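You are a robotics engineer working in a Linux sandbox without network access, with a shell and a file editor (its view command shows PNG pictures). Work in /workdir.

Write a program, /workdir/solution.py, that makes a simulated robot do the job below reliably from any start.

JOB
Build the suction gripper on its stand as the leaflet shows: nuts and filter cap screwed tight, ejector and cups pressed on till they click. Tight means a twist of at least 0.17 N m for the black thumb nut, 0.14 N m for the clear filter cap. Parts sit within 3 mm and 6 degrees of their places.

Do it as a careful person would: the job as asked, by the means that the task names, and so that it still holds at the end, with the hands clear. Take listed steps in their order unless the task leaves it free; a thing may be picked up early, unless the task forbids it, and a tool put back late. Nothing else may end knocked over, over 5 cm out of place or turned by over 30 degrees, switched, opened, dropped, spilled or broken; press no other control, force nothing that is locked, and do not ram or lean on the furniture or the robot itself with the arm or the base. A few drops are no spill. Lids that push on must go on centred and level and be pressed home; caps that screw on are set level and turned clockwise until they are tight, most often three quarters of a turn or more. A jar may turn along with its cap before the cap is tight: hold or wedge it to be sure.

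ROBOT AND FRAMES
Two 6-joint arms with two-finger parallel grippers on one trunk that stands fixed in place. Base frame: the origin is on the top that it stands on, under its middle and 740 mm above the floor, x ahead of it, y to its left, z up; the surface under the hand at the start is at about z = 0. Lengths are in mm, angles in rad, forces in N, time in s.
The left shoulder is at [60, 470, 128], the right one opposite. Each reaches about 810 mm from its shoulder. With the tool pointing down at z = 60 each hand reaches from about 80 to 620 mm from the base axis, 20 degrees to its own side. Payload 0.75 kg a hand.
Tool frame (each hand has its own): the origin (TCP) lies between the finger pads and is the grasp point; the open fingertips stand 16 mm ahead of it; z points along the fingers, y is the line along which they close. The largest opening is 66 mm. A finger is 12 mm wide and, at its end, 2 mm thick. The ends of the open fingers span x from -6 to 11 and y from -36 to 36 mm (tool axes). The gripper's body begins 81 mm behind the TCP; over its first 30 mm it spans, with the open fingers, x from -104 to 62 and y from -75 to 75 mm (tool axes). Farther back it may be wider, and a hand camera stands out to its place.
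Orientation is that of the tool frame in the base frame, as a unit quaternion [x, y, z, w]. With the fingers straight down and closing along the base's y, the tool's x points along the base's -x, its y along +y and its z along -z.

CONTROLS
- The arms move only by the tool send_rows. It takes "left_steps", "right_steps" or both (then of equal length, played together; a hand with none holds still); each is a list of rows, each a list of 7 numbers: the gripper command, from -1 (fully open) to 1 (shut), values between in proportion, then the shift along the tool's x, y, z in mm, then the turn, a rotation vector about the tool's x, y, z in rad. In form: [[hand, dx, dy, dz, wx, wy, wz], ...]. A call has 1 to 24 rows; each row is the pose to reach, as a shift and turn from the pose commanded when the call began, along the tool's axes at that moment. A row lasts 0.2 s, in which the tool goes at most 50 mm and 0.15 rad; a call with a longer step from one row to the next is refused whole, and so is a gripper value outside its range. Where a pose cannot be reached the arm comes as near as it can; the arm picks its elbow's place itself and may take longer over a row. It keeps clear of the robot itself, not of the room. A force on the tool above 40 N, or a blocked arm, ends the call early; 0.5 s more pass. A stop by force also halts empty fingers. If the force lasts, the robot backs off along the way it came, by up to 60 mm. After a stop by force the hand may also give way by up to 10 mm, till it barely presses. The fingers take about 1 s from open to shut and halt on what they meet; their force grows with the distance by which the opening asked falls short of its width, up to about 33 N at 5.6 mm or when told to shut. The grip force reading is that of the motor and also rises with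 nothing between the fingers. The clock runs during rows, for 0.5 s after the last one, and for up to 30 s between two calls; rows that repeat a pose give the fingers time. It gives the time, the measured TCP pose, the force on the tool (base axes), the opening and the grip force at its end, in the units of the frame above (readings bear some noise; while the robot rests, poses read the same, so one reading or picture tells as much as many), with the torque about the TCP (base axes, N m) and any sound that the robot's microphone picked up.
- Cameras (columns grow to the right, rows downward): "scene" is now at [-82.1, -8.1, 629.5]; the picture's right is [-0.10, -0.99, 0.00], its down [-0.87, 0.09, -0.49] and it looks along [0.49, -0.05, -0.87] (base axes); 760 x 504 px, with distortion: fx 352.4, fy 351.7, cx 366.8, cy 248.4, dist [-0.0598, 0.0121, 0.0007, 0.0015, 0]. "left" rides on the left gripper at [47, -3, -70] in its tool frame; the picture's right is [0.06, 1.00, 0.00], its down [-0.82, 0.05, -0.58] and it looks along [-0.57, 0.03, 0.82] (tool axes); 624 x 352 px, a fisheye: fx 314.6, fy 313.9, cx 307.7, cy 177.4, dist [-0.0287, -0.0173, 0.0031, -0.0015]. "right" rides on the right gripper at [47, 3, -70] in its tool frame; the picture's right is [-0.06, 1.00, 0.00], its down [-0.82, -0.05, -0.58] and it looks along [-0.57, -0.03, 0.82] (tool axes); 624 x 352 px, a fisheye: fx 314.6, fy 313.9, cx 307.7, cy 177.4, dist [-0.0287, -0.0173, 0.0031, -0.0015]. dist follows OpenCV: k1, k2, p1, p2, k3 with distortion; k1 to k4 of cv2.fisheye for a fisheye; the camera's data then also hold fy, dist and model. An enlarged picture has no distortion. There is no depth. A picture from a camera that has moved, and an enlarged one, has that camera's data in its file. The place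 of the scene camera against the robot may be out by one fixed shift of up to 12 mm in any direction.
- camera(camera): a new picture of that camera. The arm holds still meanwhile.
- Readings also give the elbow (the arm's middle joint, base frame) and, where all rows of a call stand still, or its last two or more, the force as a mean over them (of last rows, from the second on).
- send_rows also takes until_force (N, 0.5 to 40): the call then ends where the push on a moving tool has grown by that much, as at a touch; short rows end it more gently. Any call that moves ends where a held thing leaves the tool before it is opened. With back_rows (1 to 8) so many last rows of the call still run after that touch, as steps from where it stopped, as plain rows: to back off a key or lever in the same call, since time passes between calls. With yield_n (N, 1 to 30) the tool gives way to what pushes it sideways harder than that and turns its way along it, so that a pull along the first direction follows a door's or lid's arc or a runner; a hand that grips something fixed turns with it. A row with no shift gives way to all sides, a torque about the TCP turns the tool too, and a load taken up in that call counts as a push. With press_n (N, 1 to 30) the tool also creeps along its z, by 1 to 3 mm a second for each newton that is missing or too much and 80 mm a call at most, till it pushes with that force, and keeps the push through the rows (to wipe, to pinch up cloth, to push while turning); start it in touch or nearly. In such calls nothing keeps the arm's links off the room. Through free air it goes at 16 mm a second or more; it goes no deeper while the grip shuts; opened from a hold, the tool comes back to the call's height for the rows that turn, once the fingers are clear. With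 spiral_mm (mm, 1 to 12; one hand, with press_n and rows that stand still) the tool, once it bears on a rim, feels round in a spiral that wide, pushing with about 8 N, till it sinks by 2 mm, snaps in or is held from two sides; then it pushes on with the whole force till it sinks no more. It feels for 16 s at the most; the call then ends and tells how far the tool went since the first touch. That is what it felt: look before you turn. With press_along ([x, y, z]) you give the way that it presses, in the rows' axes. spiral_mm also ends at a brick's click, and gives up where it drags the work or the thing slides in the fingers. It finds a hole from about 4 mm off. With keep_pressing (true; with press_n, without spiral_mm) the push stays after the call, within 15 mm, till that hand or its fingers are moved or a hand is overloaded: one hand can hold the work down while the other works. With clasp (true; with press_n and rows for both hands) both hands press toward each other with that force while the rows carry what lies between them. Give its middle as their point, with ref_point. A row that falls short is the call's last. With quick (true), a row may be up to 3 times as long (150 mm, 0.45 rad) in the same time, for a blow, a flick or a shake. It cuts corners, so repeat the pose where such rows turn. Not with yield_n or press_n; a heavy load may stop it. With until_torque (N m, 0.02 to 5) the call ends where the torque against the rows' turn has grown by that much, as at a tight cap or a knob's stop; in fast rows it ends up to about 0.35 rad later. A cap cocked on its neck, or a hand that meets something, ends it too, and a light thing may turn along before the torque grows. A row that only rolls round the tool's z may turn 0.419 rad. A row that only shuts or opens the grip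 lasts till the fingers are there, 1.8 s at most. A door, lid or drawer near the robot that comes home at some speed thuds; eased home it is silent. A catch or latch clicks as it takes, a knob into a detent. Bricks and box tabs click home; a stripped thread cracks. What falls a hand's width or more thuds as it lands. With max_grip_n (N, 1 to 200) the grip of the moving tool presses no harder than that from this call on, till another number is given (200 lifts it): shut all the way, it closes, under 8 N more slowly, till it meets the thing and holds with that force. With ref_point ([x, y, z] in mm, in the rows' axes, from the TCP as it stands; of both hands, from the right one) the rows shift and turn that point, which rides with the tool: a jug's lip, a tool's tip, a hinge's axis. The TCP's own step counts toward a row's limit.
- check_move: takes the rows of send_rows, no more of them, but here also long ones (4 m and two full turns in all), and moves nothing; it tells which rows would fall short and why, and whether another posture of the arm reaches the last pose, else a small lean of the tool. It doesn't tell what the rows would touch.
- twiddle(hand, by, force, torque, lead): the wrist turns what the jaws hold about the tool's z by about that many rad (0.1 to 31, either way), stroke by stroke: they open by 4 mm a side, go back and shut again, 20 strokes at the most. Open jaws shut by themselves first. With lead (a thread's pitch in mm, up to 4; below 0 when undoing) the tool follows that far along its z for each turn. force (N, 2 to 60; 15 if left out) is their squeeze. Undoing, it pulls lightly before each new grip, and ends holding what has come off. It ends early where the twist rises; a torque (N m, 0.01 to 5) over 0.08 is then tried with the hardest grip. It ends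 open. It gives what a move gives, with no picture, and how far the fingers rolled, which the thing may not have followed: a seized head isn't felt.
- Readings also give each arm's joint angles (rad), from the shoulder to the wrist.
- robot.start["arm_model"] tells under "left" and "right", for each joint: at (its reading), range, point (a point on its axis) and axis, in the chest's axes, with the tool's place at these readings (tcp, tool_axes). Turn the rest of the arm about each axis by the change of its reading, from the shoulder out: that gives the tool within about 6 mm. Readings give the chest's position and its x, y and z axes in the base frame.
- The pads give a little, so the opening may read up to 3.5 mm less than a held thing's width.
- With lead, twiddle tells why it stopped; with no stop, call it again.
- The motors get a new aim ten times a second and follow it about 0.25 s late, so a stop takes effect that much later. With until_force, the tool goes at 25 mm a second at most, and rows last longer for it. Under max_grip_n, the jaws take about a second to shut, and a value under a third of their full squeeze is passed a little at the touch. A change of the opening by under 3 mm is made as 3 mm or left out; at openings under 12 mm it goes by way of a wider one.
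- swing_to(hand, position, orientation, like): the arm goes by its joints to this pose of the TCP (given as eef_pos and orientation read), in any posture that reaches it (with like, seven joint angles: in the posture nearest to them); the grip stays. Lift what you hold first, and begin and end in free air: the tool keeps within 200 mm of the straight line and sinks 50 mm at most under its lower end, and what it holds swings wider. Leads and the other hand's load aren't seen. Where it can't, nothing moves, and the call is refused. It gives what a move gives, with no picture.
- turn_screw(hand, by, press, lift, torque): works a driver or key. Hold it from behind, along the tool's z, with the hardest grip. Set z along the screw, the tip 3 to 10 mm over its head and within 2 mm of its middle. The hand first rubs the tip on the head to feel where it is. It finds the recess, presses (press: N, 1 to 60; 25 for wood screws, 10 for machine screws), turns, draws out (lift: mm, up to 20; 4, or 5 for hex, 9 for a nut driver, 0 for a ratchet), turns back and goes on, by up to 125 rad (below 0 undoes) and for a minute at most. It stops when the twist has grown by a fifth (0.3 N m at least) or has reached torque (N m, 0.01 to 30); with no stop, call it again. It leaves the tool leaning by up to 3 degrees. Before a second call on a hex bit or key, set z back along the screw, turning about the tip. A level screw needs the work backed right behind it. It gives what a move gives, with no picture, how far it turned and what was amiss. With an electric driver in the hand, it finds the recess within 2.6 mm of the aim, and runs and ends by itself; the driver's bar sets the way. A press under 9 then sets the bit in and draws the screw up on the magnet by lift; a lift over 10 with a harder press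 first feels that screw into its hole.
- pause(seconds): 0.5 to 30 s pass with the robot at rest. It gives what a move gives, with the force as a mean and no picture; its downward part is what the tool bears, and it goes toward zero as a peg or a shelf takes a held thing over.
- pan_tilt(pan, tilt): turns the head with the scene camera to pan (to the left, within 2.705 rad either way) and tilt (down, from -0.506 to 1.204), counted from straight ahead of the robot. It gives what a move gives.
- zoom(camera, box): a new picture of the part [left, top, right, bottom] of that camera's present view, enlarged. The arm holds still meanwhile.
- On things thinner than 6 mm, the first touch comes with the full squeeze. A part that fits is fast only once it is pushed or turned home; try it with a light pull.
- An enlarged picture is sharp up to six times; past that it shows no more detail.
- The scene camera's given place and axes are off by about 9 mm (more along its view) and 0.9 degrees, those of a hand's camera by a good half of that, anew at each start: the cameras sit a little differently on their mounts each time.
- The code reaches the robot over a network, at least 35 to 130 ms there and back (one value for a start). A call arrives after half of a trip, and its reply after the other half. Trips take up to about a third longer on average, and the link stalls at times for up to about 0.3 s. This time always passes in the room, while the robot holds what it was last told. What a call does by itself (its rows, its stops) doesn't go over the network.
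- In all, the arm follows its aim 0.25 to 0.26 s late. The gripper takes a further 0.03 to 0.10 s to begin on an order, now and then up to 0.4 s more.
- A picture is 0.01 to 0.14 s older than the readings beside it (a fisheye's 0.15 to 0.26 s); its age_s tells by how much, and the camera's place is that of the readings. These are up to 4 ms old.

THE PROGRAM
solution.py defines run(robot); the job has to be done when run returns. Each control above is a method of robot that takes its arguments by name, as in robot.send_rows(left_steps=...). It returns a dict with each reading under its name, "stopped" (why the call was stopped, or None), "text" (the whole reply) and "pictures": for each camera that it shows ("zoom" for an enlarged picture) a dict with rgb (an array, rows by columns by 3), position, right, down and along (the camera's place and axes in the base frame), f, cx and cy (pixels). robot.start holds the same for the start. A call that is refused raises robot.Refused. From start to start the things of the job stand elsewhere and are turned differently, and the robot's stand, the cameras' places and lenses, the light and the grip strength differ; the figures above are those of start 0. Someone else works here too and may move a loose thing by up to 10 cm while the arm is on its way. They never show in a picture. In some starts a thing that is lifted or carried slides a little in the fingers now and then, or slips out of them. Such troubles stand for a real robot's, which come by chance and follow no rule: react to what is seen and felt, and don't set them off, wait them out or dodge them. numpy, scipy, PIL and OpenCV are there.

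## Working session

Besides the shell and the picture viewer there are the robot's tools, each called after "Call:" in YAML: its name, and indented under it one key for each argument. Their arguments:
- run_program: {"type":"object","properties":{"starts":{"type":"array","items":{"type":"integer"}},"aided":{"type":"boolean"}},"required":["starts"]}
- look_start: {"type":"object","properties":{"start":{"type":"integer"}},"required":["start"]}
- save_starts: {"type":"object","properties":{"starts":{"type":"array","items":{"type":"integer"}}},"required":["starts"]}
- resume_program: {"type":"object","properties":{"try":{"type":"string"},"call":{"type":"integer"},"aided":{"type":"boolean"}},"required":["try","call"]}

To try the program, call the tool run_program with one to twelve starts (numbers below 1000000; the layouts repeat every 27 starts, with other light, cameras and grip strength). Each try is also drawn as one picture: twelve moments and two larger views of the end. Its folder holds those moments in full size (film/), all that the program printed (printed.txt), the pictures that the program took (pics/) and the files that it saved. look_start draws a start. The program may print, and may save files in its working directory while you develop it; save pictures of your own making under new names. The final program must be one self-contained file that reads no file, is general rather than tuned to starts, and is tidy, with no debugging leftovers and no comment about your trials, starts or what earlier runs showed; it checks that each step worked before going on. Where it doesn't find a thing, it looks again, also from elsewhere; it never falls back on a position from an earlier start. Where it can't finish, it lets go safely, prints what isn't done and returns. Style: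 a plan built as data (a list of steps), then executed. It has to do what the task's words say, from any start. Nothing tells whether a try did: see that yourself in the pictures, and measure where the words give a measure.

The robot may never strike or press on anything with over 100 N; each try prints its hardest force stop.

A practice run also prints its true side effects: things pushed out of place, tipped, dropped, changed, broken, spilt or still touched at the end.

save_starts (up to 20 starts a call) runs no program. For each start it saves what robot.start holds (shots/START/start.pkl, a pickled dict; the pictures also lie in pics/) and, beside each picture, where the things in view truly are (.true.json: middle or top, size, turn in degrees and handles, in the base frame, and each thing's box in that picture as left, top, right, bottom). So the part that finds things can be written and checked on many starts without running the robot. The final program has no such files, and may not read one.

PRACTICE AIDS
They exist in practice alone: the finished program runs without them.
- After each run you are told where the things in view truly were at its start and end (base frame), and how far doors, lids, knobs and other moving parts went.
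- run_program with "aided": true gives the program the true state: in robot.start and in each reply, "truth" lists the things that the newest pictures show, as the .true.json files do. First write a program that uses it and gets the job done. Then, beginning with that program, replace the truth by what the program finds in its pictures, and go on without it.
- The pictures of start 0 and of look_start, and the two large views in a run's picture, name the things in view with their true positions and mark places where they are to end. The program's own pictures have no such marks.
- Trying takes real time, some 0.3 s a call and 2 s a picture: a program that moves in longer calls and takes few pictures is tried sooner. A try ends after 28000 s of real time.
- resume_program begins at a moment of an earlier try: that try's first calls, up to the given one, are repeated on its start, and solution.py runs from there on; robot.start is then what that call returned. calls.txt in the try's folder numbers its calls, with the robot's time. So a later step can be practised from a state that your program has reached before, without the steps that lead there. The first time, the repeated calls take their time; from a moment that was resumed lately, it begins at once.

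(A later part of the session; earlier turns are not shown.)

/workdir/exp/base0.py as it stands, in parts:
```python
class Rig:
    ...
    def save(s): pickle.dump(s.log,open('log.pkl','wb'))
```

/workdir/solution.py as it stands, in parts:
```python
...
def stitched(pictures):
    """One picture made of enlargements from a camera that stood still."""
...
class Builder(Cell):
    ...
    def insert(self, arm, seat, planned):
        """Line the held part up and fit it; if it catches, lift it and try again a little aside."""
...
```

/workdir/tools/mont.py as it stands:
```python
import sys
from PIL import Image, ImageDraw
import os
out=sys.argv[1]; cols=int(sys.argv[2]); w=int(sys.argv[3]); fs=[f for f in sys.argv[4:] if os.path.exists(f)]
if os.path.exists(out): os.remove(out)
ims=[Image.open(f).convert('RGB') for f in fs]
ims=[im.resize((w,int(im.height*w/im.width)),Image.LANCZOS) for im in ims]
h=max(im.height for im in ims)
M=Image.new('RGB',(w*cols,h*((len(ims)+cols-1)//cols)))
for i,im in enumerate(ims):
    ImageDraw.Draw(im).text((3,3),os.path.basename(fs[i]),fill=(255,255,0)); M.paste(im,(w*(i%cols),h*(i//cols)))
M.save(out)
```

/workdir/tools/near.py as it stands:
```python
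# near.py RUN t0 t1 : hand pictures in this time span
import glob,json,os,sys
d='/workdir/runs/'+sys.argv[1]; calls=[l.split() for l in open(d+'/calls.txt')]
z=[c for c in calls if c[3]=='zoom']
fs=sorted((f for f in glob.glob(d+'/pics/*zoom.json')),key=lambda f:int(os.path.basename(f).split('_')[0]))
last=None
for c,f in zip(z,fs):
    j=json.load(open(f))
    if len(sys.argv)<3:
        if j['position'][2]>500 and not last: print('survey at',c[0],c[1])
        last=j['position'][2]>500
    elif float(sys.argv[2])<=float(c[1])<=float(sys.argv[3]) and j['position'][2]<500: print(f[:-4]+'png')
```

```bash
cd /workdir && cat src/50_cell.py
```

```text
# ---------------------------------------------------------------- looking and handling

HEAD_TILT = 1.15
STAND_OFFS = ((20, 110, 0.0), (20, 150, 1.5), (110, 130, 2.5))
PARKS = {"left": frame(FINGERS_DOWN, (380, 430, 250)), "right": frame(FINGERS_DOWN, (380, -400, 250))}
VANTAGES = {"left": ((250, 250, 130, 0), (250, 120, 140, -60), (250, 60, 140, -120)),
            "right": ((250, -300, 130, 0), (250, -120, 140, 60), (230, -60, 130, 120))}


class Cell:
    """The robot at its bench: what it knows, and the skills that the steps are made of."""

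    def __init__(self, robot):
        self.robot, self.bench = robot, Bench()
        self.arms = [Arm(robot, name) for name in SHOULDERS]
        self.head, self.failures, self.last_place = None, [], SHARED_SPOT

    def travel(self, arm, pose):
        """Bring the tool to a true pose by a clear way; the other arm makes room first."""
        for other in self.arms:
            if other is not arm and self.off_park(other) > 60:
                self.park(other)
        self.move(arm, pose)

    def move(self, arm, pose):
        if norm(gap(pose, arm.pose()) * [1, 1, 1, 100, 100, 100]) > 120:
            arm.fix = np.eye(4)
        corners = route(self.bench, arm, arm.joints, pose)
        arm.bear_for(raised(pose, -25))
        reply = arm.come_down(corners, 28 if arm.part else 40)
        note('  move', arm.name, 'cost', _DEV['cost'], pose[:3, 3].round(), deg6(gap(arm.pose(), pose)))  #DEV
        if reply["stopped"] or norm(arm.pose()[:3, 3] - pose[:3, 3]) > 30:
            raise Trouble(f"the {arm.name} arm fell short: {reply['stopped']}")

    def park(self, arm):
        self.move(arm, PARKS[arm.name])

    @staticmethod
    def off_park(arm):
        return norm(gap(arm.pose(), PARKS[arm.name])[:3])

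    def head_picture(self):
        """The whole bench, stitched from enlargements of the head camera's view."""
        lens = self.robot.start["pictures"]["scene"]
        size = np.array(lens["rgb"].shape[1::-1])
        tile, centre = np.round(0.68 * lens["f"] * size / size[0]), np.array([lens["cx"], lens["cy"]])
        pictures = []
        for middle in itertools.product((-0.53, 0.05, 0.62), (-0.31, -0.02, 0.26)):
            corner = np.clip(np.round(centre + lens["f"] * np.array(middle) - tile / 2), 0, size - tile)
            box = np.r_[corner, corner + tile].astype(int).tolist()
            pictures.append(self.robot.zoom(camera="scene", box=box)["pictures"]["zoom"])
        return stitched(pictures)

    def survey(self, hints=()):
        """Park the arms and bring the map up to date with the head camera; hints are things that may be there."""
        bench = self.bench
        for arm in self.arms:
            if self.off_park(arm) > 30:
                self.park(arm)
        if self.head is None:
            self.robot.pan_tilt(pan=0.0, tilt=HEAD_TILT)
            view = self.first_sight(self.head_picture())
        else:
            view = View(self.head_picture(), *self.head)
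        bench.update(view, hints)
        note('survey', [(t.kind.name, round(t.score, 2), t.middle.round().tolist()) for t in bench.things if not t.fitted])  #DEV
        show(view, bench.bodies(), 'survey')  #DEV
        return view

    def first_sight(self, picture):
        """Find where the head camera truly is, from the arms' bases and the large things on the bench."""
        bench, bases = self.bench, self.bench.fixtures[:2]
        balance = View(picture, np.eye(4)).white_balance()
        view = View(picture, camera_pose(picture), balance)
        locate(view, bases, view, stiffness((11, 11, 14, 0.7, 0.7, 0.7)))
        bench.trace(view)
        bench.find(view, [kind for kind in KINDS.values() if not kind.small])
        for reaches in ((6, 4, 2), (4, 2)):
            free = {body: tied(body, (20, 20, 0.05, 0.02, 0.02, 3)) for body in bench.landmarks()}
            fit([view], bench.landmarks() + bases, free | {view: stiffness((12, 12, 12, 1, 1, 1))}, reaches=reaches)
        bench.trace(view)
        for keeper in bench.named("keeper"):
            bench.fixtures.append(Body(KEEPER_REST, raised(keeper.pose, -keeper.kind.lift)))
        for stand in bench.named("stand"):
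            stand.fitted = True
        self.head = view.pose, balance
        return view

    def calibrate(self, arm):
        """Learn the arm's errors from pictures of the bench taken in several postures."""
        arm.grip, mounted, sightings = -1.0, False, 0
        for x, y, z, yaw in VANTAGES[arm.name]:
            self.travel(arm, frame(rot_z(yaw * DEGREE) @ FINGERS_DOWN, (x, y, z)))
            mounted = mounted or arm.calibrate()
            sightings += mounted and self.localise(arm, arm.look(WIDE))
        if sightings < 2:
            raise Trouble(f"the {arm.name} hand's camera couldn't be placed")

    def localise(self, arm, view, anchors=()):
        """Correct the arm's pose by the large things in the picture, above all by the anchors."""
        others, fingers, fix = self.bench.bodies([arm.part]), view.riders, arm.fix
        guess = view.pose  #DEV
        arm.fix = np.eye(4)
        view.pose = arm.pose() @ arm.mount
        if arm.part:
            view.riders = [*fingers, Body(arm.part.shape, inverse(arm.mount) @ arm.hold)]
        loose = [body for body in self.bench.landmarks() if body in others and body not in anchors
                 and view.holds(view.project(apply(body.pose, body.shape.dots)), -60).mean() > 0.1]
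        result = 0.0
        if loose or anchors:
            information = np.linalg.inv(arm.camera_doubt()[1])
            result, information = locate(view, [*anchors, *loose], view, information, others, loose)
        note('  localise', result, ''.join(b.kind.name[0] for b in (*anchors, *loose)), deg6(gap(view.pose @ inverse(arm.mount), arm.pose())))  #DEV
        if result > FAIR_SCORE:
            arm.learn(view.pose, information)
        else:
            arm.fix = fix
        view.pose, view.riders = arm.pose() @ arm.mount, fingers
        if arm.part:
            arm.part.pose = arm.pose() @ arm.hold
        return result > FAIR_SCORE

    def refind(self, view, thing, spreads):
        """Fit a thing that is about where it is thought to be. Returns whether it is there."""
        start = thing.pose
        thing.score = pursue(view, thing, spreads, np.eye(3), self.bench.bodies(), FAIR_SCORE)
        thing.pose = thing.kind.like(thing.pose, start) if thing.score > POOR_SCORE else start
        note('  refind', thing.kind.name, _DEV['tries'], np.r_[thing.middle - apply(start, thing.shape.middle), deg6(gap(thing.pose, start))[3:]], true(thing))  #DEV
        show(view, [b for b in self.bench.bodies() if b is thing or norm(b.middle - thing.middle) < 200], thing.kind.name)  #DEV
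        return thing.score > POOR_SCORE

    def spot(self, view, thing):
        """Find a loose thing again; where it isn't clearly as it was, try all the ways in which it may rest."""
        turn, start = 140 / thing.shape.radius, thing.pose
        self.refind(view, thing, [(2.5, 2.5, 0.8, turn / 8, turn / 8, turn), (6, 6, 1.2, turn / 8, turn / 8, 2 * turn)])
        known, reach = self.bench.bodies([thing]), thing.shape.radius + 30
        for rare in (False, True):
            steady = thing.kind.steady(thing.pose)
            if thing.score < (FAIR_SCORE if rare else GOOD_SCORE) or not steady:
                rivals = self.bench.candidates(view, thing.kind, known, thing.middle, reach, rare)
                if rare:
                    rivals.append(leaning := Thing(thing.kind, start))
                    leaning.score = pursue(view, leaning, [thing.kind.leaning], np.eye(3), known, 0) - 0.08
                for rival in rivals:
                    if rival.score > max(thing.score + 0.06 * steady, FAIR_SCORE):
                        note('  rival', rival.score, rival.middle - thing.middle, angle_between(rival.pose[:3, 2], thing.pose[:3, 2]), true(rival))  #DEV
                        thing.pose, thing.score = thing.kind.like(rival.pose, start), rival.score
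        if thing.score < POOR_SCORE:
            thing.lost = True
            self.bench.mistrust(thing)
            raise Trouble(f"the {thing.kind.name} isn't where it was")
        if thing.shape is NUT and abs(thing.pose[2, 2]) > 0.95 and unit(view.pose[:3, 3] - thing.middle)[2] > 0.5:
            self.tell_side(view, thing, known)

    @staticmethod
    def tell_side(view, nut, known):
        """See which way up a nut is: its outline is much the same and its hub is hard to see, but its bore tells."""
        sides = [Body(NUT, nut.pose), Body(NUT, nut.pose @ frame(rot_x(np.pi), NUT.high * UP))]
        worths = [pursue(view, side, [(2, 2, 2, 1, 1, 1)], np.eye(3), known, 0) - 0.04 * side.pose[2, 2]
                  + score(view, Body(NUT_BORE, side.pose), known) for side in sides]
        note('  sides', nut.pose[2, 2], np.array(worths) * 100, sides[1].middle - nut.middle); _DEV['w'] = worths  #DEV
        if worths[1] > worths[0] + 0.04:
            nut.pose = sides[1].pose

    def measure(self, arm, view):
        """Find how the part sits in the fingers: follow its sketch, or else fit its drawing and sketch it anew.

        Returns whether it was seen.
        """
        part, tool, turn = arm.part, arm.pose(), 40 / arm.part.shape.radius
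        spreads = [(1.2, 0.4, 1.2, turn / 3, turn, turn / 3), (3, 0.4, 3, turn / 3, 2 * turn, turn / 3),
                   (4, 0.6, 4, turn / 2, 8 * turn, turn / 2)]
        if arm.sketch and abs(arm.opening - arm.sketched_at) < 1.5:
            trace, best = Body(arm.sketch, part.pose), arm.sketch.score
            unmoved = score(view, trace)
            result = pursue(view, trace, spreads, tool[:3, :3], (), 0.88 * best)
            if result > 0.72 * best:
                was = part.pose  #DEV
                if result > unmoved + 0.05 * best:
                    part.pose, arm.hold = trace.pose, inverse(tool) @ trace.pose
                note('  follow', part.kind.name, unmoved / best, np.array(_DEV['tries']) / best * 100, deg6(gap(part.pose, was)) if part.pose is not was else '', arm.opening)  #DEV
                show(view, [b for b in self.bench.bodies() if norm(b.middle - part.middle) < 200], 'held')  #DEV
                return True
            note('  sketch lost', unmoved / best, np.array(_DEV['tries']) / best * 100)  #DEV
        across, others = arm.hold[1, :3], self.bench.bodies([part])
        squashed = part.kind.soft and arm.opening < 0.85 * np.ptp(part.shape.skin @ across)
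        bodies = [Body(shape, part.pose) for shape in [part.shape] + [Squashed(part.shape, across)] * bool(squashed)]
        results = [pursue(view, body, spreads, tool[:3, :3], others, FAIR_SCORE) for body in bodies]
        body, seen = bodies[np.argmax(results)], max(results) > POOR_SCORE
        was = part.pose  #DEV
        body.pose = part.pose = part.kind.like(body.pose, part.pose) if seen else part.pose
        note('  held', part.kind.name, np.array(results) * 100, np.r_[part.middle - apply(was, part.shape.middle), deg6(gap(part.pose, was))[3:]], true(part))  #DEV
        show(view, [b for b in self.bench.bodies() if norm(b.middle - part.middle) < 200], part.kind.name)  #DEV
        arm.hold, arm.sketch, arm.sketched_at = inverse(tool) @ part.pose, Sketch(view, body), arm.opening
        return seen

    def reach(self, arm, thing, grip, opening):
        """Bring the tool to this pose in the thing's frame. Returns False if it lies otherwise than was thought."""
        planned, arm.grip = thing.pose @ grip, grip_for(opening)
        try:
            self.travel(arm, raised(planned, HOVER))
        except NoWay:
            self.failures.append(planned)
            return False
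        height = min(thing.skin[:, 2].max() - planned[2, 3] + FINGERTIPS + 9, 42)
        for attempt in range(4):
            view = arm.look(CLOSE if attempt else WIDE)
            if not attempt:
                self.localise(arm, view)
            self.spot(view, thing)
            tool = thing.pose @ grip
            if norm(gap(tool, planned) * [1, 1, 1, 30, 30, 30]) > 6 + 3 * attempt:
                return False
            if attempt and norm(gap(tool, arm.pose())[:2]) < 1.5:
                break
            arm.settle(raised(tool, height), within=1.0)
        arm.glide(tool)
        note('  at grip', deg6(gap(arm.pose(), tool)))  #DEV
        return True

    def shove(self, thing):
        """Push a thing that the fingers can't get round out of its corner, if there is a way; it is lost then."""
        cost, arm, tool, way = best_push(self.bench, self.arms, thing)
        note(' push', thing.kind.name, cost, thing.middle.round(), way)  #DEV
        if np.isfinite(cost) and self.reach(arm, thing, inverse(thing.pose) @ tool, 0):
            arm.glide(shift(*way) @ arm.pose(), 4, until_force=20)
            note('  pushed', deg6(gap(arm.pose(), tool)), arm.wrench[:3])  #DEV
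            arm.rise(HOVER, 10)
        thing.lost = True

    def pick(self, move):
        """Grip the thing as planned. Returns False, with nothing gripped, if it lies otherwise than was thought."""
        arm, thing, planned = move.arm, move.thing, move.thing.pose @ move.grip
        note(' plan', arm.name, thing.kind.name, move.cost, thing.middle.round(), 'final' if move.final else move.destination[:3, 3].round(), 'w', move.hold.width, 'tilts', [round(np.degrees(np.arccos(-(p @ move.grip)[2, 2].clip(-1, 1)))) for p in (thing.pose, move.destination)])  #DEV
        opening = best_opening(self.bench.relief([thing]), planned, move.hold.width)
        if not self.reach(arm, thing, move.grip, opening):
            return False
        arm.set_opening(0, max_grip_n=SOFT_GRIP if thing.kind.soft else FULL_GRIP)
        note('  shut', arm.opening, deg6(gap(arm.pose(), thing.pose @ move.grip)))  #DEV
        if not -(8 if thing.kind.soft else 4) < arm.opening - move.hold.width < 4:
            self.failures.append(planned)
            self.bench.mistrust(thing)
            arm.set_opening(opening)
            raise Trouble(f"the fingers didn't close on the {thing.kind.name} as they should")
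        arm.take(thing, move.hold.point, move.grip[:3, 1])
        self.measure(arm, arm.look(CLOSE))
        return True

    def let_go(self, arm, rest):
        """Open the fingers as far as there is room and rise, leaving the part to rest at this pose."""
        part, arm.part = arm.part, None
        part.pose = rest
        arm.set_opening(best_opening(self.bench.relief([part]), arm.pose(), arm.opening + 1.5))
        arm.rise(HOVER, 10)

    def set_down(self, arm, destination):
        """Put the held part on the bench at this pose, and see how it has come to rest."""
        part = arm.part
        self.travel(arm, raised(destination @ inverse(arm.hold), 35))
        self.localise(arm, arm.look(WIDE))
        self.measure(arm, arm.look(CLOSE))
        arm.settle(raised(part.kind.like(destination, part.pose) @ inverse(arm.hold), 8), within=2.0)
        arm.lower((arm.pose() @ arm.hold)[2, 3] - destination[2, 3])
        pose = arm.pose() @ arm.hold
        self.let_go(arm, frame(part.kind.like(destination, pose)[:3, :3], np.r_[pose[:2, 3], destination[2, 3]]))
        self.spot(arm.look(CLOSE), part)

    def put_aside(self, arm):
        """Put the held part back, or down on a bare place if that suits the hand better."""
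        part, relief = arm.part, self.bench.relief([arm.part])
        spins = [frame(rot_z(2 * np.pi * k / part.kind.folds)) for k in range(part.kind.folds)]
        rests = part.kind.rests if part.kind.small else []
        poses = [pose @ spin for pose in relay_poses(self.bench, relief, part.kind, rests) for spin in spins]
        poses = np.array(poses + [part.origin] * bool(not poses or part.origin[2, 3] < STAND_TOP))
        costs = tool_costs(relief, [arm], poses @ inverse(arm.hold), np.full(len(poses), arm.opening))[0]
        self.set_down(arm, poses[costs.argmin()])

    def withdraw(self, arm):
        """Rise straight up till the hand is clear of the work; empty fingers open a little first."""
        if arm.pose()[2, 3] < 130:
            if not arm.part and arm.grip > grip_for(arm.opening - 3):
                arm.set_opening(arm.opening + 12)
            pose = arm.pose()
            rises = [rise for rise in (155 - pose[2, 3], 45, 25) if in_range(arm.solve(raised(pose, rise)))]
            if rises:
                arm.rise(rises[0])

    def recover(self, hints=()):
        """Empty the hands, and look at the whole bench again."""
        self.last_place = max(self.arms, key=self.off_park).pose()[:2, 3]
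        for arm in self.arms:
            self.withdraw(arm)
            if arm.part:
                self.put_aside(arm)
        self.survey(hints)

    def stand_down(self):
        """Empty the hands and park them; a part for which no place is found is set down where it is."""
        with contextlib.suppress(Trouble, self.robot.Refused, ValueError):
            self.recover()
        for arm in self.arms:
            with contextlib.suppress(Trouble, self.robot.Refused):
                if arm.part:
                    arm.lower(arm.part.skin[:, 2].min())
                    self.let_go(arm, arm.pose() @ arm.hold)

    def hover(self, spot):
        """Bring an open hand's camera over this spot. Returns its arm, or None if neither gets there and back."""
        ways = np.array([(yaw * DEGREE, *way) for yaw in range(0, 360, 30) for way in STAND_OFFS])
        tools = np.array([shift(*spot[:2], z) @ frame(rot_z(yaw) @ FINGERS_DOWN) @ shift(x) for yaw, x, z, _ in ways])
        costs = 3 * tool_costs(self.bench.relief(), self.arms, tools, np.full(len(tools), 52.0), headroom=0)
        side, best = np.unravel_index((costs + np.cos(ways[:, 0]) / 2 + ways[:, 3]).argmin(), costs.shape)
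        if costs.min() < 8:
            with contextlib.suppress(NoWay):
                arm = self.arms[side]
                arm.grip = -1.0
                route(self.bench, arm, arm.solve(tools[best]), PARKS[arm.name])
                self.travel(arm, tools[best])
                return arm
        return None

    def search(self, kind, hints=()):
        """Look for one more thing of this kind with the hand cameras: at each lead, and near the last trouble.

        If none is left to go on with, look all over the bench.
        """
        bench, known, visited = self.bench, len(self.bench.named(kind.name)), []
        grid = list(level_grid((260, 0, 0), 480, 160).reshape(-1, 3))
        grid.sort(key=lambda spot: norm(spot[:2] - self.last_place))
        while len(bench.named(kind.name)) == known and len(visited) < (5 if bench.loose(kind.name) else 50):
            leads = [lead.middle for lead in sorted(bench.leads, key=bench.credit, reverse=True) if lead.kind is kind]
            spots = [spot for spot in leads + grid
                     if bench.inset(spot) > 15 and all(norm((spot - other)[:2]) > 50 for other in visited)]
            if not spots:
                break
            visited.append(spots[0])
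            note('  search', spots[0].round(), len(leads))  #DEV
            if arm := self.hover(spots[0]):
                self.localise(arm, wide := arm.look(WIDE))
                for view in (arm.look(CLOSE), wide):
                    bench.find(view, [kind], hints, middle=spots[0], reach=160)
                    show(view, bench.bodies(), 'search%d' % view.f)  #DEV
        if not bench.loose(kind.name):
            raise Trouble(f"no {kind.name} is to be seen")

    def line_up(self, arm, seat, anchors, heights):
        """Bring the held part straight over its seat, at each of these heights in turn."""
        part = arm.part
        for attempt in range(len(heights) + 3):
            view = arm.look(CLOSE)
            self.localise(arm, view, anchors)
            self.measure(arm, view)
            home = part.kind.like(seat, part.pose)
            miss = gap(part.pose, home)
            note('  line up', deg6(miss), true(part, anchors[0]))  #DEV
            if norm(miss[3:]) > 20 * DEGREE:
                raise Trouble(f"the {part.kind.name} has turned in the fingers")
            if attempt >= len(heights) and norm(miss * np.r_[1, 1, 0, [part.shape.radius / 2] * 3]) < 1.1:
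                break
            arm.settle(raised(home @ inverse(arm.hold), heights[min(attempt, len(heights) - 1)]))
```

```bash
cd /workdir && python3 tools/near.py 056_start159 | head -30; cat src/60_plan.py
```

```text
survey at 4 6.4
survey at 573 1019.3
survey at 703 1244.9
survey at 916 1713.0
survey at 1062 2045.6
survey at 1191 2317.7
survey at 1337 2650.0
survey at 1469 2937.9
survey at 1615 3270.3
survey at 1751 3566.8
survey at 1897 3898.0
# ---------------------------------------------------------------- the steps

# A seat: the part, its place in the manifold's frame, its height over that place at the first touch, the greatest
# height at which it has entered, the hardest push that it may need, whether it clicks, and the twist that it needs.
Seat = collections.namedtuple("Seat", "part place depth entered push clicks twist", defaults=[0, False, 0.0])
SEATS = {
    "manifold": [Seat("manifold", (0, 0, 0), 15, 6.0)],
    "plunger": [Seat("plunger", (x, y, 8), 12, 7.5) for x, y in PLUNGER_PLACES],
    "keeper": [Seat("keeper", (-43, 0, 23), 40, 4.0)],
    "nut": [Seat("nut", (x, y, 31), 15, 10.5, twist=0.17) for x, y in STUD_PLACES],
    "filter": [Seat("filter", (*BOSS_PLACE, 28), 12, 6.0, 32)],
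    "cap": [Seat("cap", (*BOSS_PLACE, 20), 30, 9.0, twist=0.14)],
    "ejector": [Seat("ejector", (59, 0, 12), 8, 10.0, 36, True)],
    "cup": [Seat("cup", (x, y, 54), 9, 8.3, 36, True) for x, y in sorted(PLUNGER_PLACES)]}
FOOTPRINT = (135, 60)
ASIDES = ((0, 0), (0, 0), (1.3, 0), (-1.3, 0), (0, 1.3), (0, -1.3))
TOLERANCE, PRESSING_LEAN, TWIST_RESERVE, TRIAL_LIFT = 3.0, 4.5 * DEGREE, 0.11, 10.0
ATTEMPTS, STROKES = 8, 16


class Builder(Cell):
    """The steps of the leaflet."""

    def __init__(self, robot):
        super().__init__(robot)
        self.seated, self.begun, self.done = {}, set(), set()

    def base(self):
        """The thing that the next part goes on."""
        return self.seated.get(SEATS["manifold"][0]) or self.bench.named("stand")[0]

    def pose_of(self, seat):
        base = self.base()
        return base.pose @ shift(*seat.place) @ shift(z=STAND_TOP * (base.kind.name == "stand"))

    def miss(self, seat, part):
        """Shift and turn from the seat to the part."""
        return gap(part.pose, part.kind.like(self.pose_of(seat), part.pose))

    def over_stand(self, points):
        return (np.abs(apply(inverse(self.base().pose), points)[..., :2]) < FOOTPRINT).all(-1).any()

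    def in_the_way(self, things):
        return [thing for thing in things if self.over_stand(thing.skin)]

    def guesses(self, seat):
        """How a part may sit in its seat, if it has slipped out of the fingers there."""
        if seat not in self.begun or seat in self.seated:
            return []
        return [Thing(KINDS[seat.part], raised(self.pose_of(seat), seat.depth * share)) for share in (0, 0.4, 0.8)]

    def prepare(self):
        """Map the bench and learn the arms' errors."""
        self.survey()
        for arm in reversed(self.arms):
            self.calibrate(arm)
        if not self.bench.named("stand"):
            self.search(KINDS["stand"])
        self.base().fitted = True

    def plan_move(self, things, seat, direct=True):
        return best_move(self.bench, self.arms, things, self.pose_of(seat), seat.depth, self.failures, direct)

    def set_aside(self, things):
        """Move the handiest of these small parts to a bare place. Returns False if none can be taken."""
        moves = [self.plan_move([thing], SEATS[thing.kind.name][0], direct=False) for thing in things]
        move = min(moves, key=lambda move: move.cost, default=None)
        if move is None or np.isinf(move.cost):
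            return False
        if self.pick(move):
            self.lift_off(move.arm, HOVER)
            self.set_down(move.arm, move.destination)
        return True

    def clear_stand(self):
        """Set aside the small parts that lie where the assembly will cover them."""
        for _ in range(2 * ATTEMPTS):
            if not self.set_aside(self.in_the_way(thing for thing in self.bench.things if thing.kind.small)):
                break

    def put(self, seat):
        """Bring a part to its seat, by way of the bench if it has to be turned or passed to the other hand."""
        if self.bench.lacks(KINDS[seat.part]):
            self.search(KINDS[seat.part], self.guesses(seat))
        for _ in range(ATTEMPTS):
            if seat in self.seated:
                return
            things = self.in_the_way(self.bench.loose(seat.part)) or self.bench.loose(seat.part)
            move = self.plan_move(things, seat)
            if np.isinf(move.cost) and not self.set_aside(self.bench.beside(things)):
                self.shove(things[0])
                raise Trouble(f"there was no way to get hold of the {seat.part}")
            if np.isinf(move.cost) or not self.pick(move):
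                continue
            if self.has_entered(seat, move.thing) and self.finish(move.arm, seat):
                return
            self.lift_off(move.arm, HOVER)
            if move.final:
                return self.insert(move.arm, seat, move.destination)
            self.set_down(move.arm, move.destination)
        raise Trouble(f"the {seat.part} didn't get to its seat")

    def insert(self, arm, seat, planned):
        """Line the held part up and fit it; if it catches, lift it and try again a little aside."""
        self.travel(arm, raised(planned @ inverse(arm.hold), seat.depth + 30))
        self.begun.add(seat)
        for attempt, aside in enumerate(ASIDES):
            heights = (seat.depth + 10, seat.depth + 5)[attempt > 0:]
            self.line_up(arm, self.pose_of(seat) @ shift(*aside), [self.base()], heights)
            if self.finish(arm, seat):
                return
            self.lift_off(arm, seat.depth + 12 - self.miss(seat, arm.part)[2])
            if attempt % 2:
                arm.sketch = None
        raise Trouble(f"the {seat.part} doesn't go into its seat")

    def finish(self, arm, seat):
        """Lower the held part into its seat, push it home and let go. If it catches, hold on and return False."""
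        if arm.part.kind.soft:
            arm.set_opening(0, max_grip_n=FULL_GRIP)
        for _ in range(4):
            arm.lower(self.miss(seat, arm.part)[2])
            self.sight(arm)
            miss = self.miss(seat, arm.part)
            if seat.clicks or miss[2] < seat.entered or norm(miss[:2]) > TOLERANCE + 1 or not arm.feel_round():
                break
        if not (arm.clicked or self.has_entered(seat, arm.part)) or (seat.push and not self.push_home(arm, seat)):
            return False
        self.release(arm, seat)
        return True

    def sight(self, arm):
        """Look where the held part is. Returns whether the picture shows both it and the work as they should be."""
        view = arm.look(CLOSE)
        seen = [self.localise(arm, view, [self.base()]), self.measure(arm, view)]
        note('  seen', arm.part.kind.name, deg6(self.miss(_DEV['seat'], arm.part)), true(arm.part, self.base()))  #DEV
        return all(seen)

    def lift_off(self, arm, height):
        """Rise with the held part; off the assembly only a little at first, to see that the part comes free."""
        part, start, rest = arm.part, arm.pose(), arm.pose() @ arm.hold
        if self.seated and self.over_stand(part.middle):
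            arm.rise(TRIAL_LIFT, 3)
            lifted = (arm.pose() @ arm.hold)[2, 3]
            seen = self.sight(arm)
            note('  trial lift', lifted - rest[2, 3], 'lag', lifted - part.pose[2, 3], seen)  #DEV
            if not seen or part.pose[2, 3] < lifted - 0.4 * TRIAL_LIFT:
                arm.glide(start, 3)
                self.let_go(arm, rest)
                raise Trouble(f"the {part.kind.name} doesn't come free")
        arm.rise(start[2, 3] + height - arm.pose()[2, 3], 9)

    def has_entered(self, seat, part):
        """Whether the part is so deep in its seat as to be guided by it; one that clicks has to stand square on it."""
        miss = self.miss(seat, part)
        room, lean = (TOLERANCE, PRESSING_LEAN) if seat.clicks else (8.0, 15 * DEGREE)
        return norm(miss[:2]) < room and -7 < miss[2] < seat.entered and norm(miss[3:5]) < lean

    def push_home(self, arm, seat):
        """Push the held part harder and harder, unless it slides off. Returns whether it has gone home."""
        start, (astray, too_deep) = arm.pose(), (3, -1) if seat.clicks else (5, 4)
        arm.call("pause", seconds=0.5)
        for force in range(8, seat.push + 1, 4):
            moved = gap(arm.pose(), start)
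            if arm.clicked or norm(moved[:2]) > astray or -moved[2] > seat.depth + too_deep:
                break
            arm.press(force)
        arm.press(0)
        if not arm.clicked:
            self.sight(arm)
        return arm.clicked or (not seat.clicks and self.has_entered(seat, arm.part))

    def release(self, arm, seat):
        """Let go of the part; unless it is pressed fast, see that it stays in its seat."""
        part, home = arm.part, arm.part.kind.like(self.pose_of(seat), arm.part.pose)
        height = np.clip(self.miss(seat, part)[2], 0, seat.entered) * (seat.twist > 0)
        if seat.push:
            part.fitted, self.seated[seat] = True, part
        self.let_go(arm, raised(home, height))
        if not seat.push:
            view, turn = arm.look(CLOSE), 40 / part.shape.radius
            self.localise(arm, view, [self.base()])
            seen = self.refind(view, part, [(1, 1, 2, turn, turn, turn), (2, 2, 4, 2 * turn, 2 * turn, turn)])
            miss, highest = self.miss(seat, part), seat.entered if seat.twist else TOLERANCE
            note('  seated', seat.part, deg6(miss), true(part, self.base()))  #DEV
            if not seen or norm(miss[:2]) > TOLERANCE + 1 or miss[2] > highest + 1:
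                raise Trouble(f"the {seat.part} didn't stay in its seat")
            part.pose, part.fitted, self.seated[seat] = raised(home, miss[2] * (seat.twist > 0)), True, part

    def tighten(self, seat):
        """Screw a part down, stroke by stroke, till the wrist bears a good deal more than the twist that it needs."""
        part, hold = self.seated[seat], HOLDS[seat.part][0]
        grasp = frame(FINGERS_DOWN, np.add(hold.point, UP * (hold.depth + 2)))
        arm, first, last = best_stroke(self.bench.relief([part]), self.arms, self.pose_of(seat) @ grasp, hold.width)
        wanted, arm.grip = seat.twist + TWIST_RESERVE, grip_for(hold.width + 9)
        self.travel(arm, raised(rolled(arm, part.pose @ grasp, first), 45))
        self.localise(arm, arm.look(WIDE), [self.base()])
        for _ in range(STROKES):
            self.close_round(arm, seat, rolled(arm, part.pose @ grasp, first), hold.width)
            twist = arm.screw(last, wanted)
            arm.set_opening(hold.width + 9)
            view = arm.look(CLOSE)
            self.localise(arm, view, [self.base()])
            self.refind(view, part, [(1, 1, 3, 1, 1, 1)])
            height = float(np.clip(self.miss(seat, part)[2], 0, seat.entered))
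            note('  height', self.miss(seat, part)[2], true(part, self.base()))  #DEV
            part.pose = raised(self.pose_of(seat), height)
            if twist > seat.twist and height > TOLERANCE + 1:
                arm.unscrew(first, last)
            elif twist >= wanted:
                return self.withdraw(arm)
            elif twist > seat.twist:
                wanted = max(wanted - 0.03, seat.twist + 0.04)
            arm.roll(first - arm.aim[5])
            self.localise(arm, arm.look(CLOSE), [self.base()])
        self.unseat(seat)
        raise Trouble(f"the {seat.part} doesn't get tight")

    def unseat(self, seat):
        """Note that the part of this seat has to be found and put in place again."""
        self.seated.pop(seat).lost = True
        self.done = {step for step in self.done if step.seat != seat}

    def close_round(self, arm, seat, tool, width):
        """Shut the fingers on the part in this seat, from this tool pose."""
        note('  off', deg6(gap(arm.pose(), tool)))  #DEV
        if norm(gap(arm.pose(), tool) * [1, 1, 0.8, 40, 40, 0]) > 3.5:
            clear = self.seated[seat].skin[:, 2].max() - tool[2, 3] + FINGERTIPS + 4
            for height in (clear + 8, clear):
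                arm.settle(raised(tool, height))
                self.localise(arm, arm.look(CLOSE), [self.base()])
            arm.glide(tool, 4)
            if norm(gap(arm.pose(), tool)[:3]) > 7:
                raise Trouble(f"the fingers didn't get round the {seat.part}")
        arm.set_opening(0, max_grip_n=FULL_GRIP)
        if arm.opening < width - 8:
            self.unseat(seat)
        if abs(arm.opening - width + 1) > 2.5:
            arm.set_opening(width + 9)
            raise Trouble(f"the fingers didn't close on the {seat.part} as they should")

    def clear_hands(self):
        for arm in self.arms:
            self.withdraw(arm)
            self.park(arm)


# ---------------------------------------------------------------- the plan

Step = collections.namedtuple("Step", "words action seat", defaults=[None])
PLAN = [
    Step("map the bench", Builder.prepare),
    Step("clear the stand", Builder.clear_stand),
    Step("set the manifold on the stand", Builder.put, SEATS["manifold"][0]),
    *[Step(f"put in plunger {k}", Builder.put, seat) for k, seat in enumerate(SEATS["plunger"], 1)],
    Step("lay on the keeper plate", Builder.put, SEATS["keeper"][0]),
    *[Step(f"set on nut {k}", Builder.put, seat) for k, seat in enumerate(SEATS["nut"], 1)],
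    *[Step(f"screw nut {k} tight", Builder.tighten, seat) for k, seat in enumerate(SEATS["nut"], 1)],
    Step("put on the filter", Builder.put, SEATS["filter"][0]),
    Step("set on the filter cap", Builder.put, SEATS["cap"][0]),
    Step("screw the filter cap tight", Builder.tighten, SEATS["cap"][0]),
    Step("press in the ejector", Builder.put, SEATS["ejector"][0]),
    *[Step(f"press on cup {k}", Builder.put, seat) for k, seat in enumerate(SEATS["cup"], 1)],
    Step("take the hands clear", Builder.clear_hands),
]


def run(robot):
    """Always take the first step that isn't done; after trouble, put things in order before going on."""
    builder, setbacks, troubled = Builder(robot), collections.Counter(), False
    resume(builder)  #DEV
    while left := [step for step in PLAN if step not in builder.done]:
        step = left[0]
        if setbacks[step] == ATTEMPTS:
            builder.stand_down()
            print("Not done:", "; ".join(step.words for step in left))
            return
        try:
            if troubled:
                builder.recover(builder.guesses(step.seat))
            checkpoint(builder, PLAN.index(step)); _DEV['seat'] = step.seat; note('STEP', PLAN.index(step), step.words)  #DEV
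            step.action(builder, *([step.seat] if step.seat else []))
            builder.done.add(step)
            troubled = False
        except (Trouble, robot.Refused, ValueError) as trouble:
            print(f"{step.words}: {trouble}")
            note('TROUBLE', trouble, '' if isinstance(trouble, Trouble) else _tb.format_exc())  #DEV
            setbacks[step] += 1
            troubled = True
    print("The suction gripper is built.")
```

```bash
cd /workdir && sed -n 535,585p runs/056_start159/calls.txt | awk '{printf "%s %s %s | ", $1,$2,$4}'; echo; python3 tools/near.py 056_start159 940 1020 | tail -16; python3 tools/mont.py /tmp/a.png 4 380 $(python3 tools/near.py 056_start159 930 1020 | tail -16)
```

```text
535 941.3 zoom | 536 944.6 send_rows | 537 950.3 send_rows | 538 951.7 send_rows | 539 951.8 zoom | 540 954.7 send_rows | 541 957.1 send_rows | 542 957.2 zoom | 543 959.9 send_rows | 544 959.9 zoom | 545 961.2 send_rows | 546 962.4 send_rows | 547 963.6 send_rows | 548 964.8 send_rows | 549 965.8 send_rows | 550 965.9 zoom | 551 967.3 pause | 552 969.3 send_rows | 553 971.3 send_rows | 554 973.3 send_rows | 555 975.3 send_rows | 556 977.3 send_rows | 557 979.3 send_rows | 558 980.5 send_rows | 559 983.1 send_rows | 560 989.6 send_rows | 561 995.3 send_rows | 562 997.7 send_rows | 563 997.8 zoom | 564 1000.1 send_rows | 565 1000.2 zoom | 566 1002.4 send_rows | 567 1004.4 send_rows | 568 1004.5 zoom | 569 1007.7 send_rows | 570 1012.5 send_rows | 571 1018.2 send_rows | 572 1019.2 send_rows | 573 1019.3 zoom | 574 1019.4 zoom | 575 1019.5 zoom | 576 1019.6 zoom | 577 1019.7 zoom | 578 1019.8 zoom | 579 1019.9 zoom | 580 1020.0 zoom | 581 1020.1 zoom | 582 1026.7 send_rows | 583 1027.7 send_rows | 584 1027.8 zoom | 585 1028.2 zoom | 
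/workdir/runs/056_start159/pics/586_zoom.png
/workdir/runs/056_start159/pics/590_zoom.png
/workdir/runs/056_start159/pics/593_zoom.png
/workdir/runs/056_start159/pics/595_zoom.png
/workdir/runs/056_start159/pics/601_zoom.png
/workdir/runs/056_start159/pics/615_zoom.png
/workdir/runs/056_start159/pics/617_zoom.png
/workdir/runs/056_start159/pics/620_zoom.png
```

View /tmp/a.png

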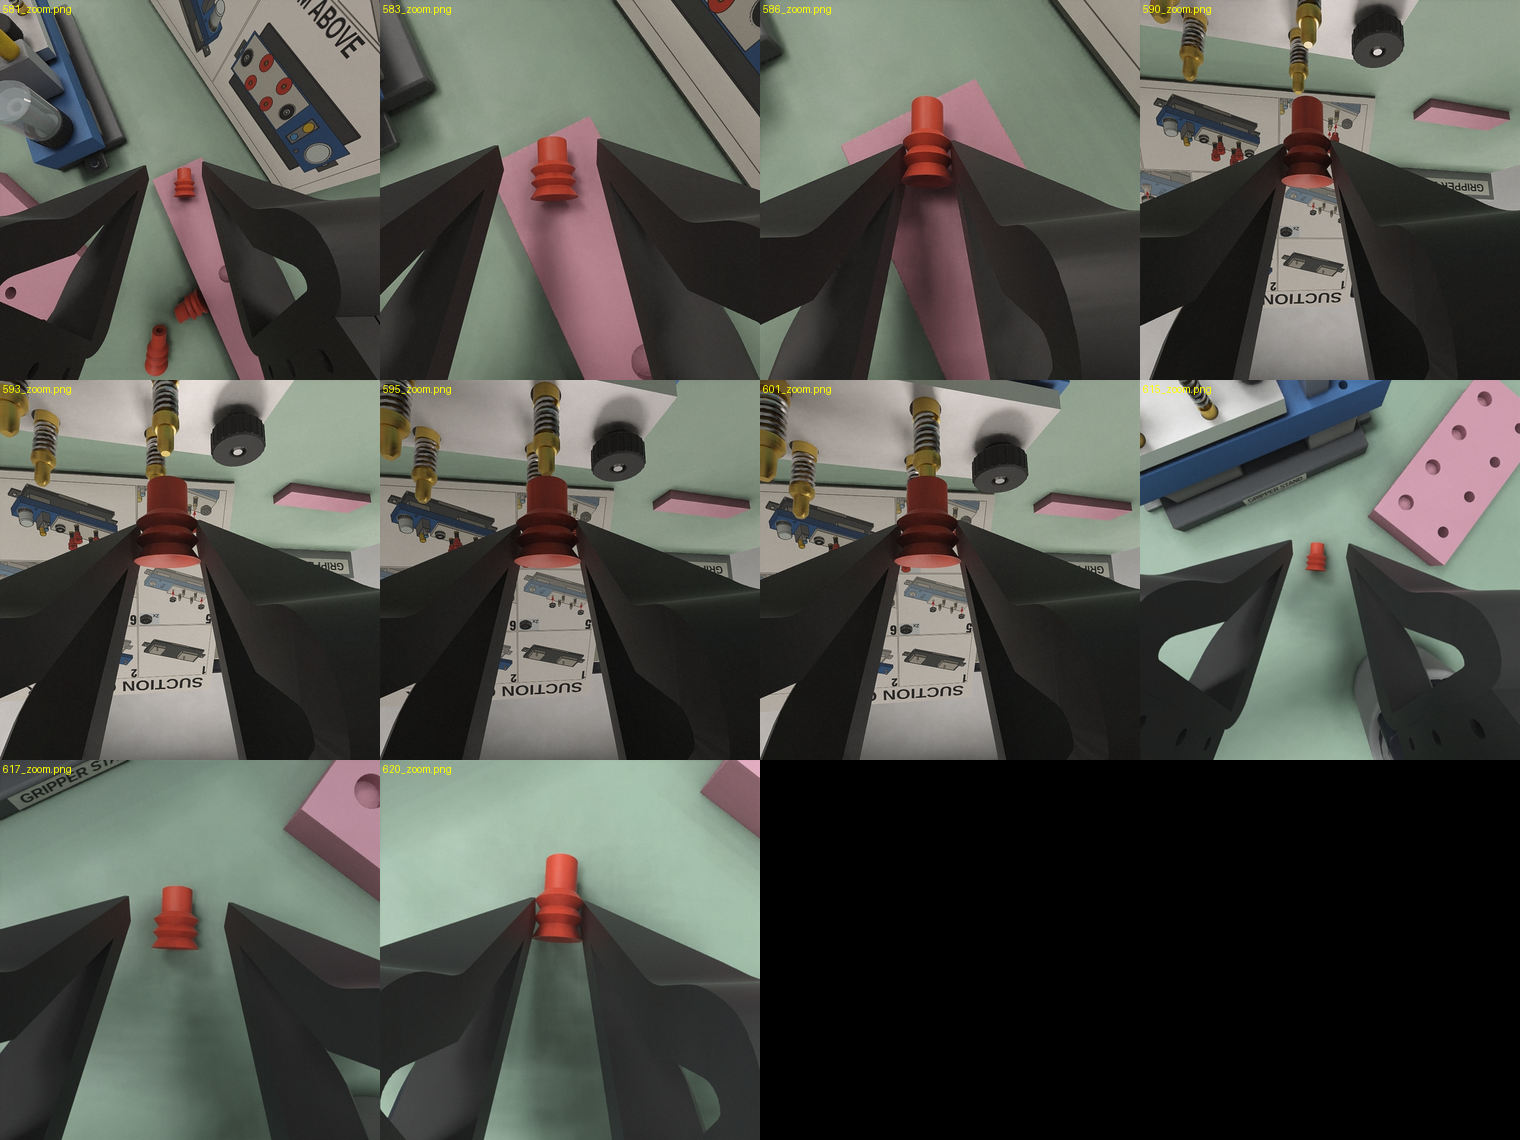

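```bash
cd /workdir && cat > /tmp/sv.py <<'E'
import sys,glob,json,os,numpy as np,cv2
sys.path.insert(0,'/workdir')
import importlib.util
spec=importlib.util.spec_from_file_location('s','/workdir/solution.py'); s=importlib.util.module_from_spec(spec); spec.loader.exec_module(s)
from PIL import Image
def pics(run):
    d='/workdir/runs/'+run; calls=[l.split() for l in open(d+'/calls.txt')]
    z=[c for c in calls if c[3]=='zoom']
    fs=sorted(glob.glob(d+'/pics/*zoom.json'),key=lambda f:int(os.path.basename(f).split('_')[0]))
    return {int(c[0]):f for c,f in zip(z,fs)}
def load(f):
    j=json.load(open(f)); j['rgb']=np.array(Image.open(f[:-4]+'png').convert('RGB')); return j
def survey(run,call):
    P=pics(run); return s.stitched([load(P[c]) for c in range(call,call+9)])
if __name__=='__main__':
    ims=[survey('056_start159',c)['rgb'] for c in (573,703)]
    print(ims[0].shape)
    Image.fromarray(np.vstack([cv2.resize(i,None,fx=1400/i.shape[1],fy=1400/i.shape[1],interpolation=cv2.INTER_AREA) for i in ims])).save('/tmp/a.png')
E
python3 /tmp/sv.py; sed -n 685,704p runs/056_start159/calls.txt | awk '{printf "%s %s %s | ", $1,$2,$4}'
```

```text
(1155, 2057, 3)
685 1202.9 send_rows | 686 1205.5 send_rows | 687 1205.6 zoom | 688 1211.8 send_rows | 689 1212.6 send_rows | 690 1218.3 send_rows | 691 1221.1 send_rows | 692 1221.2 zoom | 693 1223.7 send_rows | 694 1226.1 send_rows | 695 1226.2 zoom | 696 1228.5 send_rows | 697 1230.7 send_rows | 698 1230.8 zoom | 699 1234.0 send_rows | 700 1236.4 send_rows | 701 1242.0 send_rows | 702 1244.8 send_rows | 703 1244.9 zoom | 704 1245.0 zoom | 
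```

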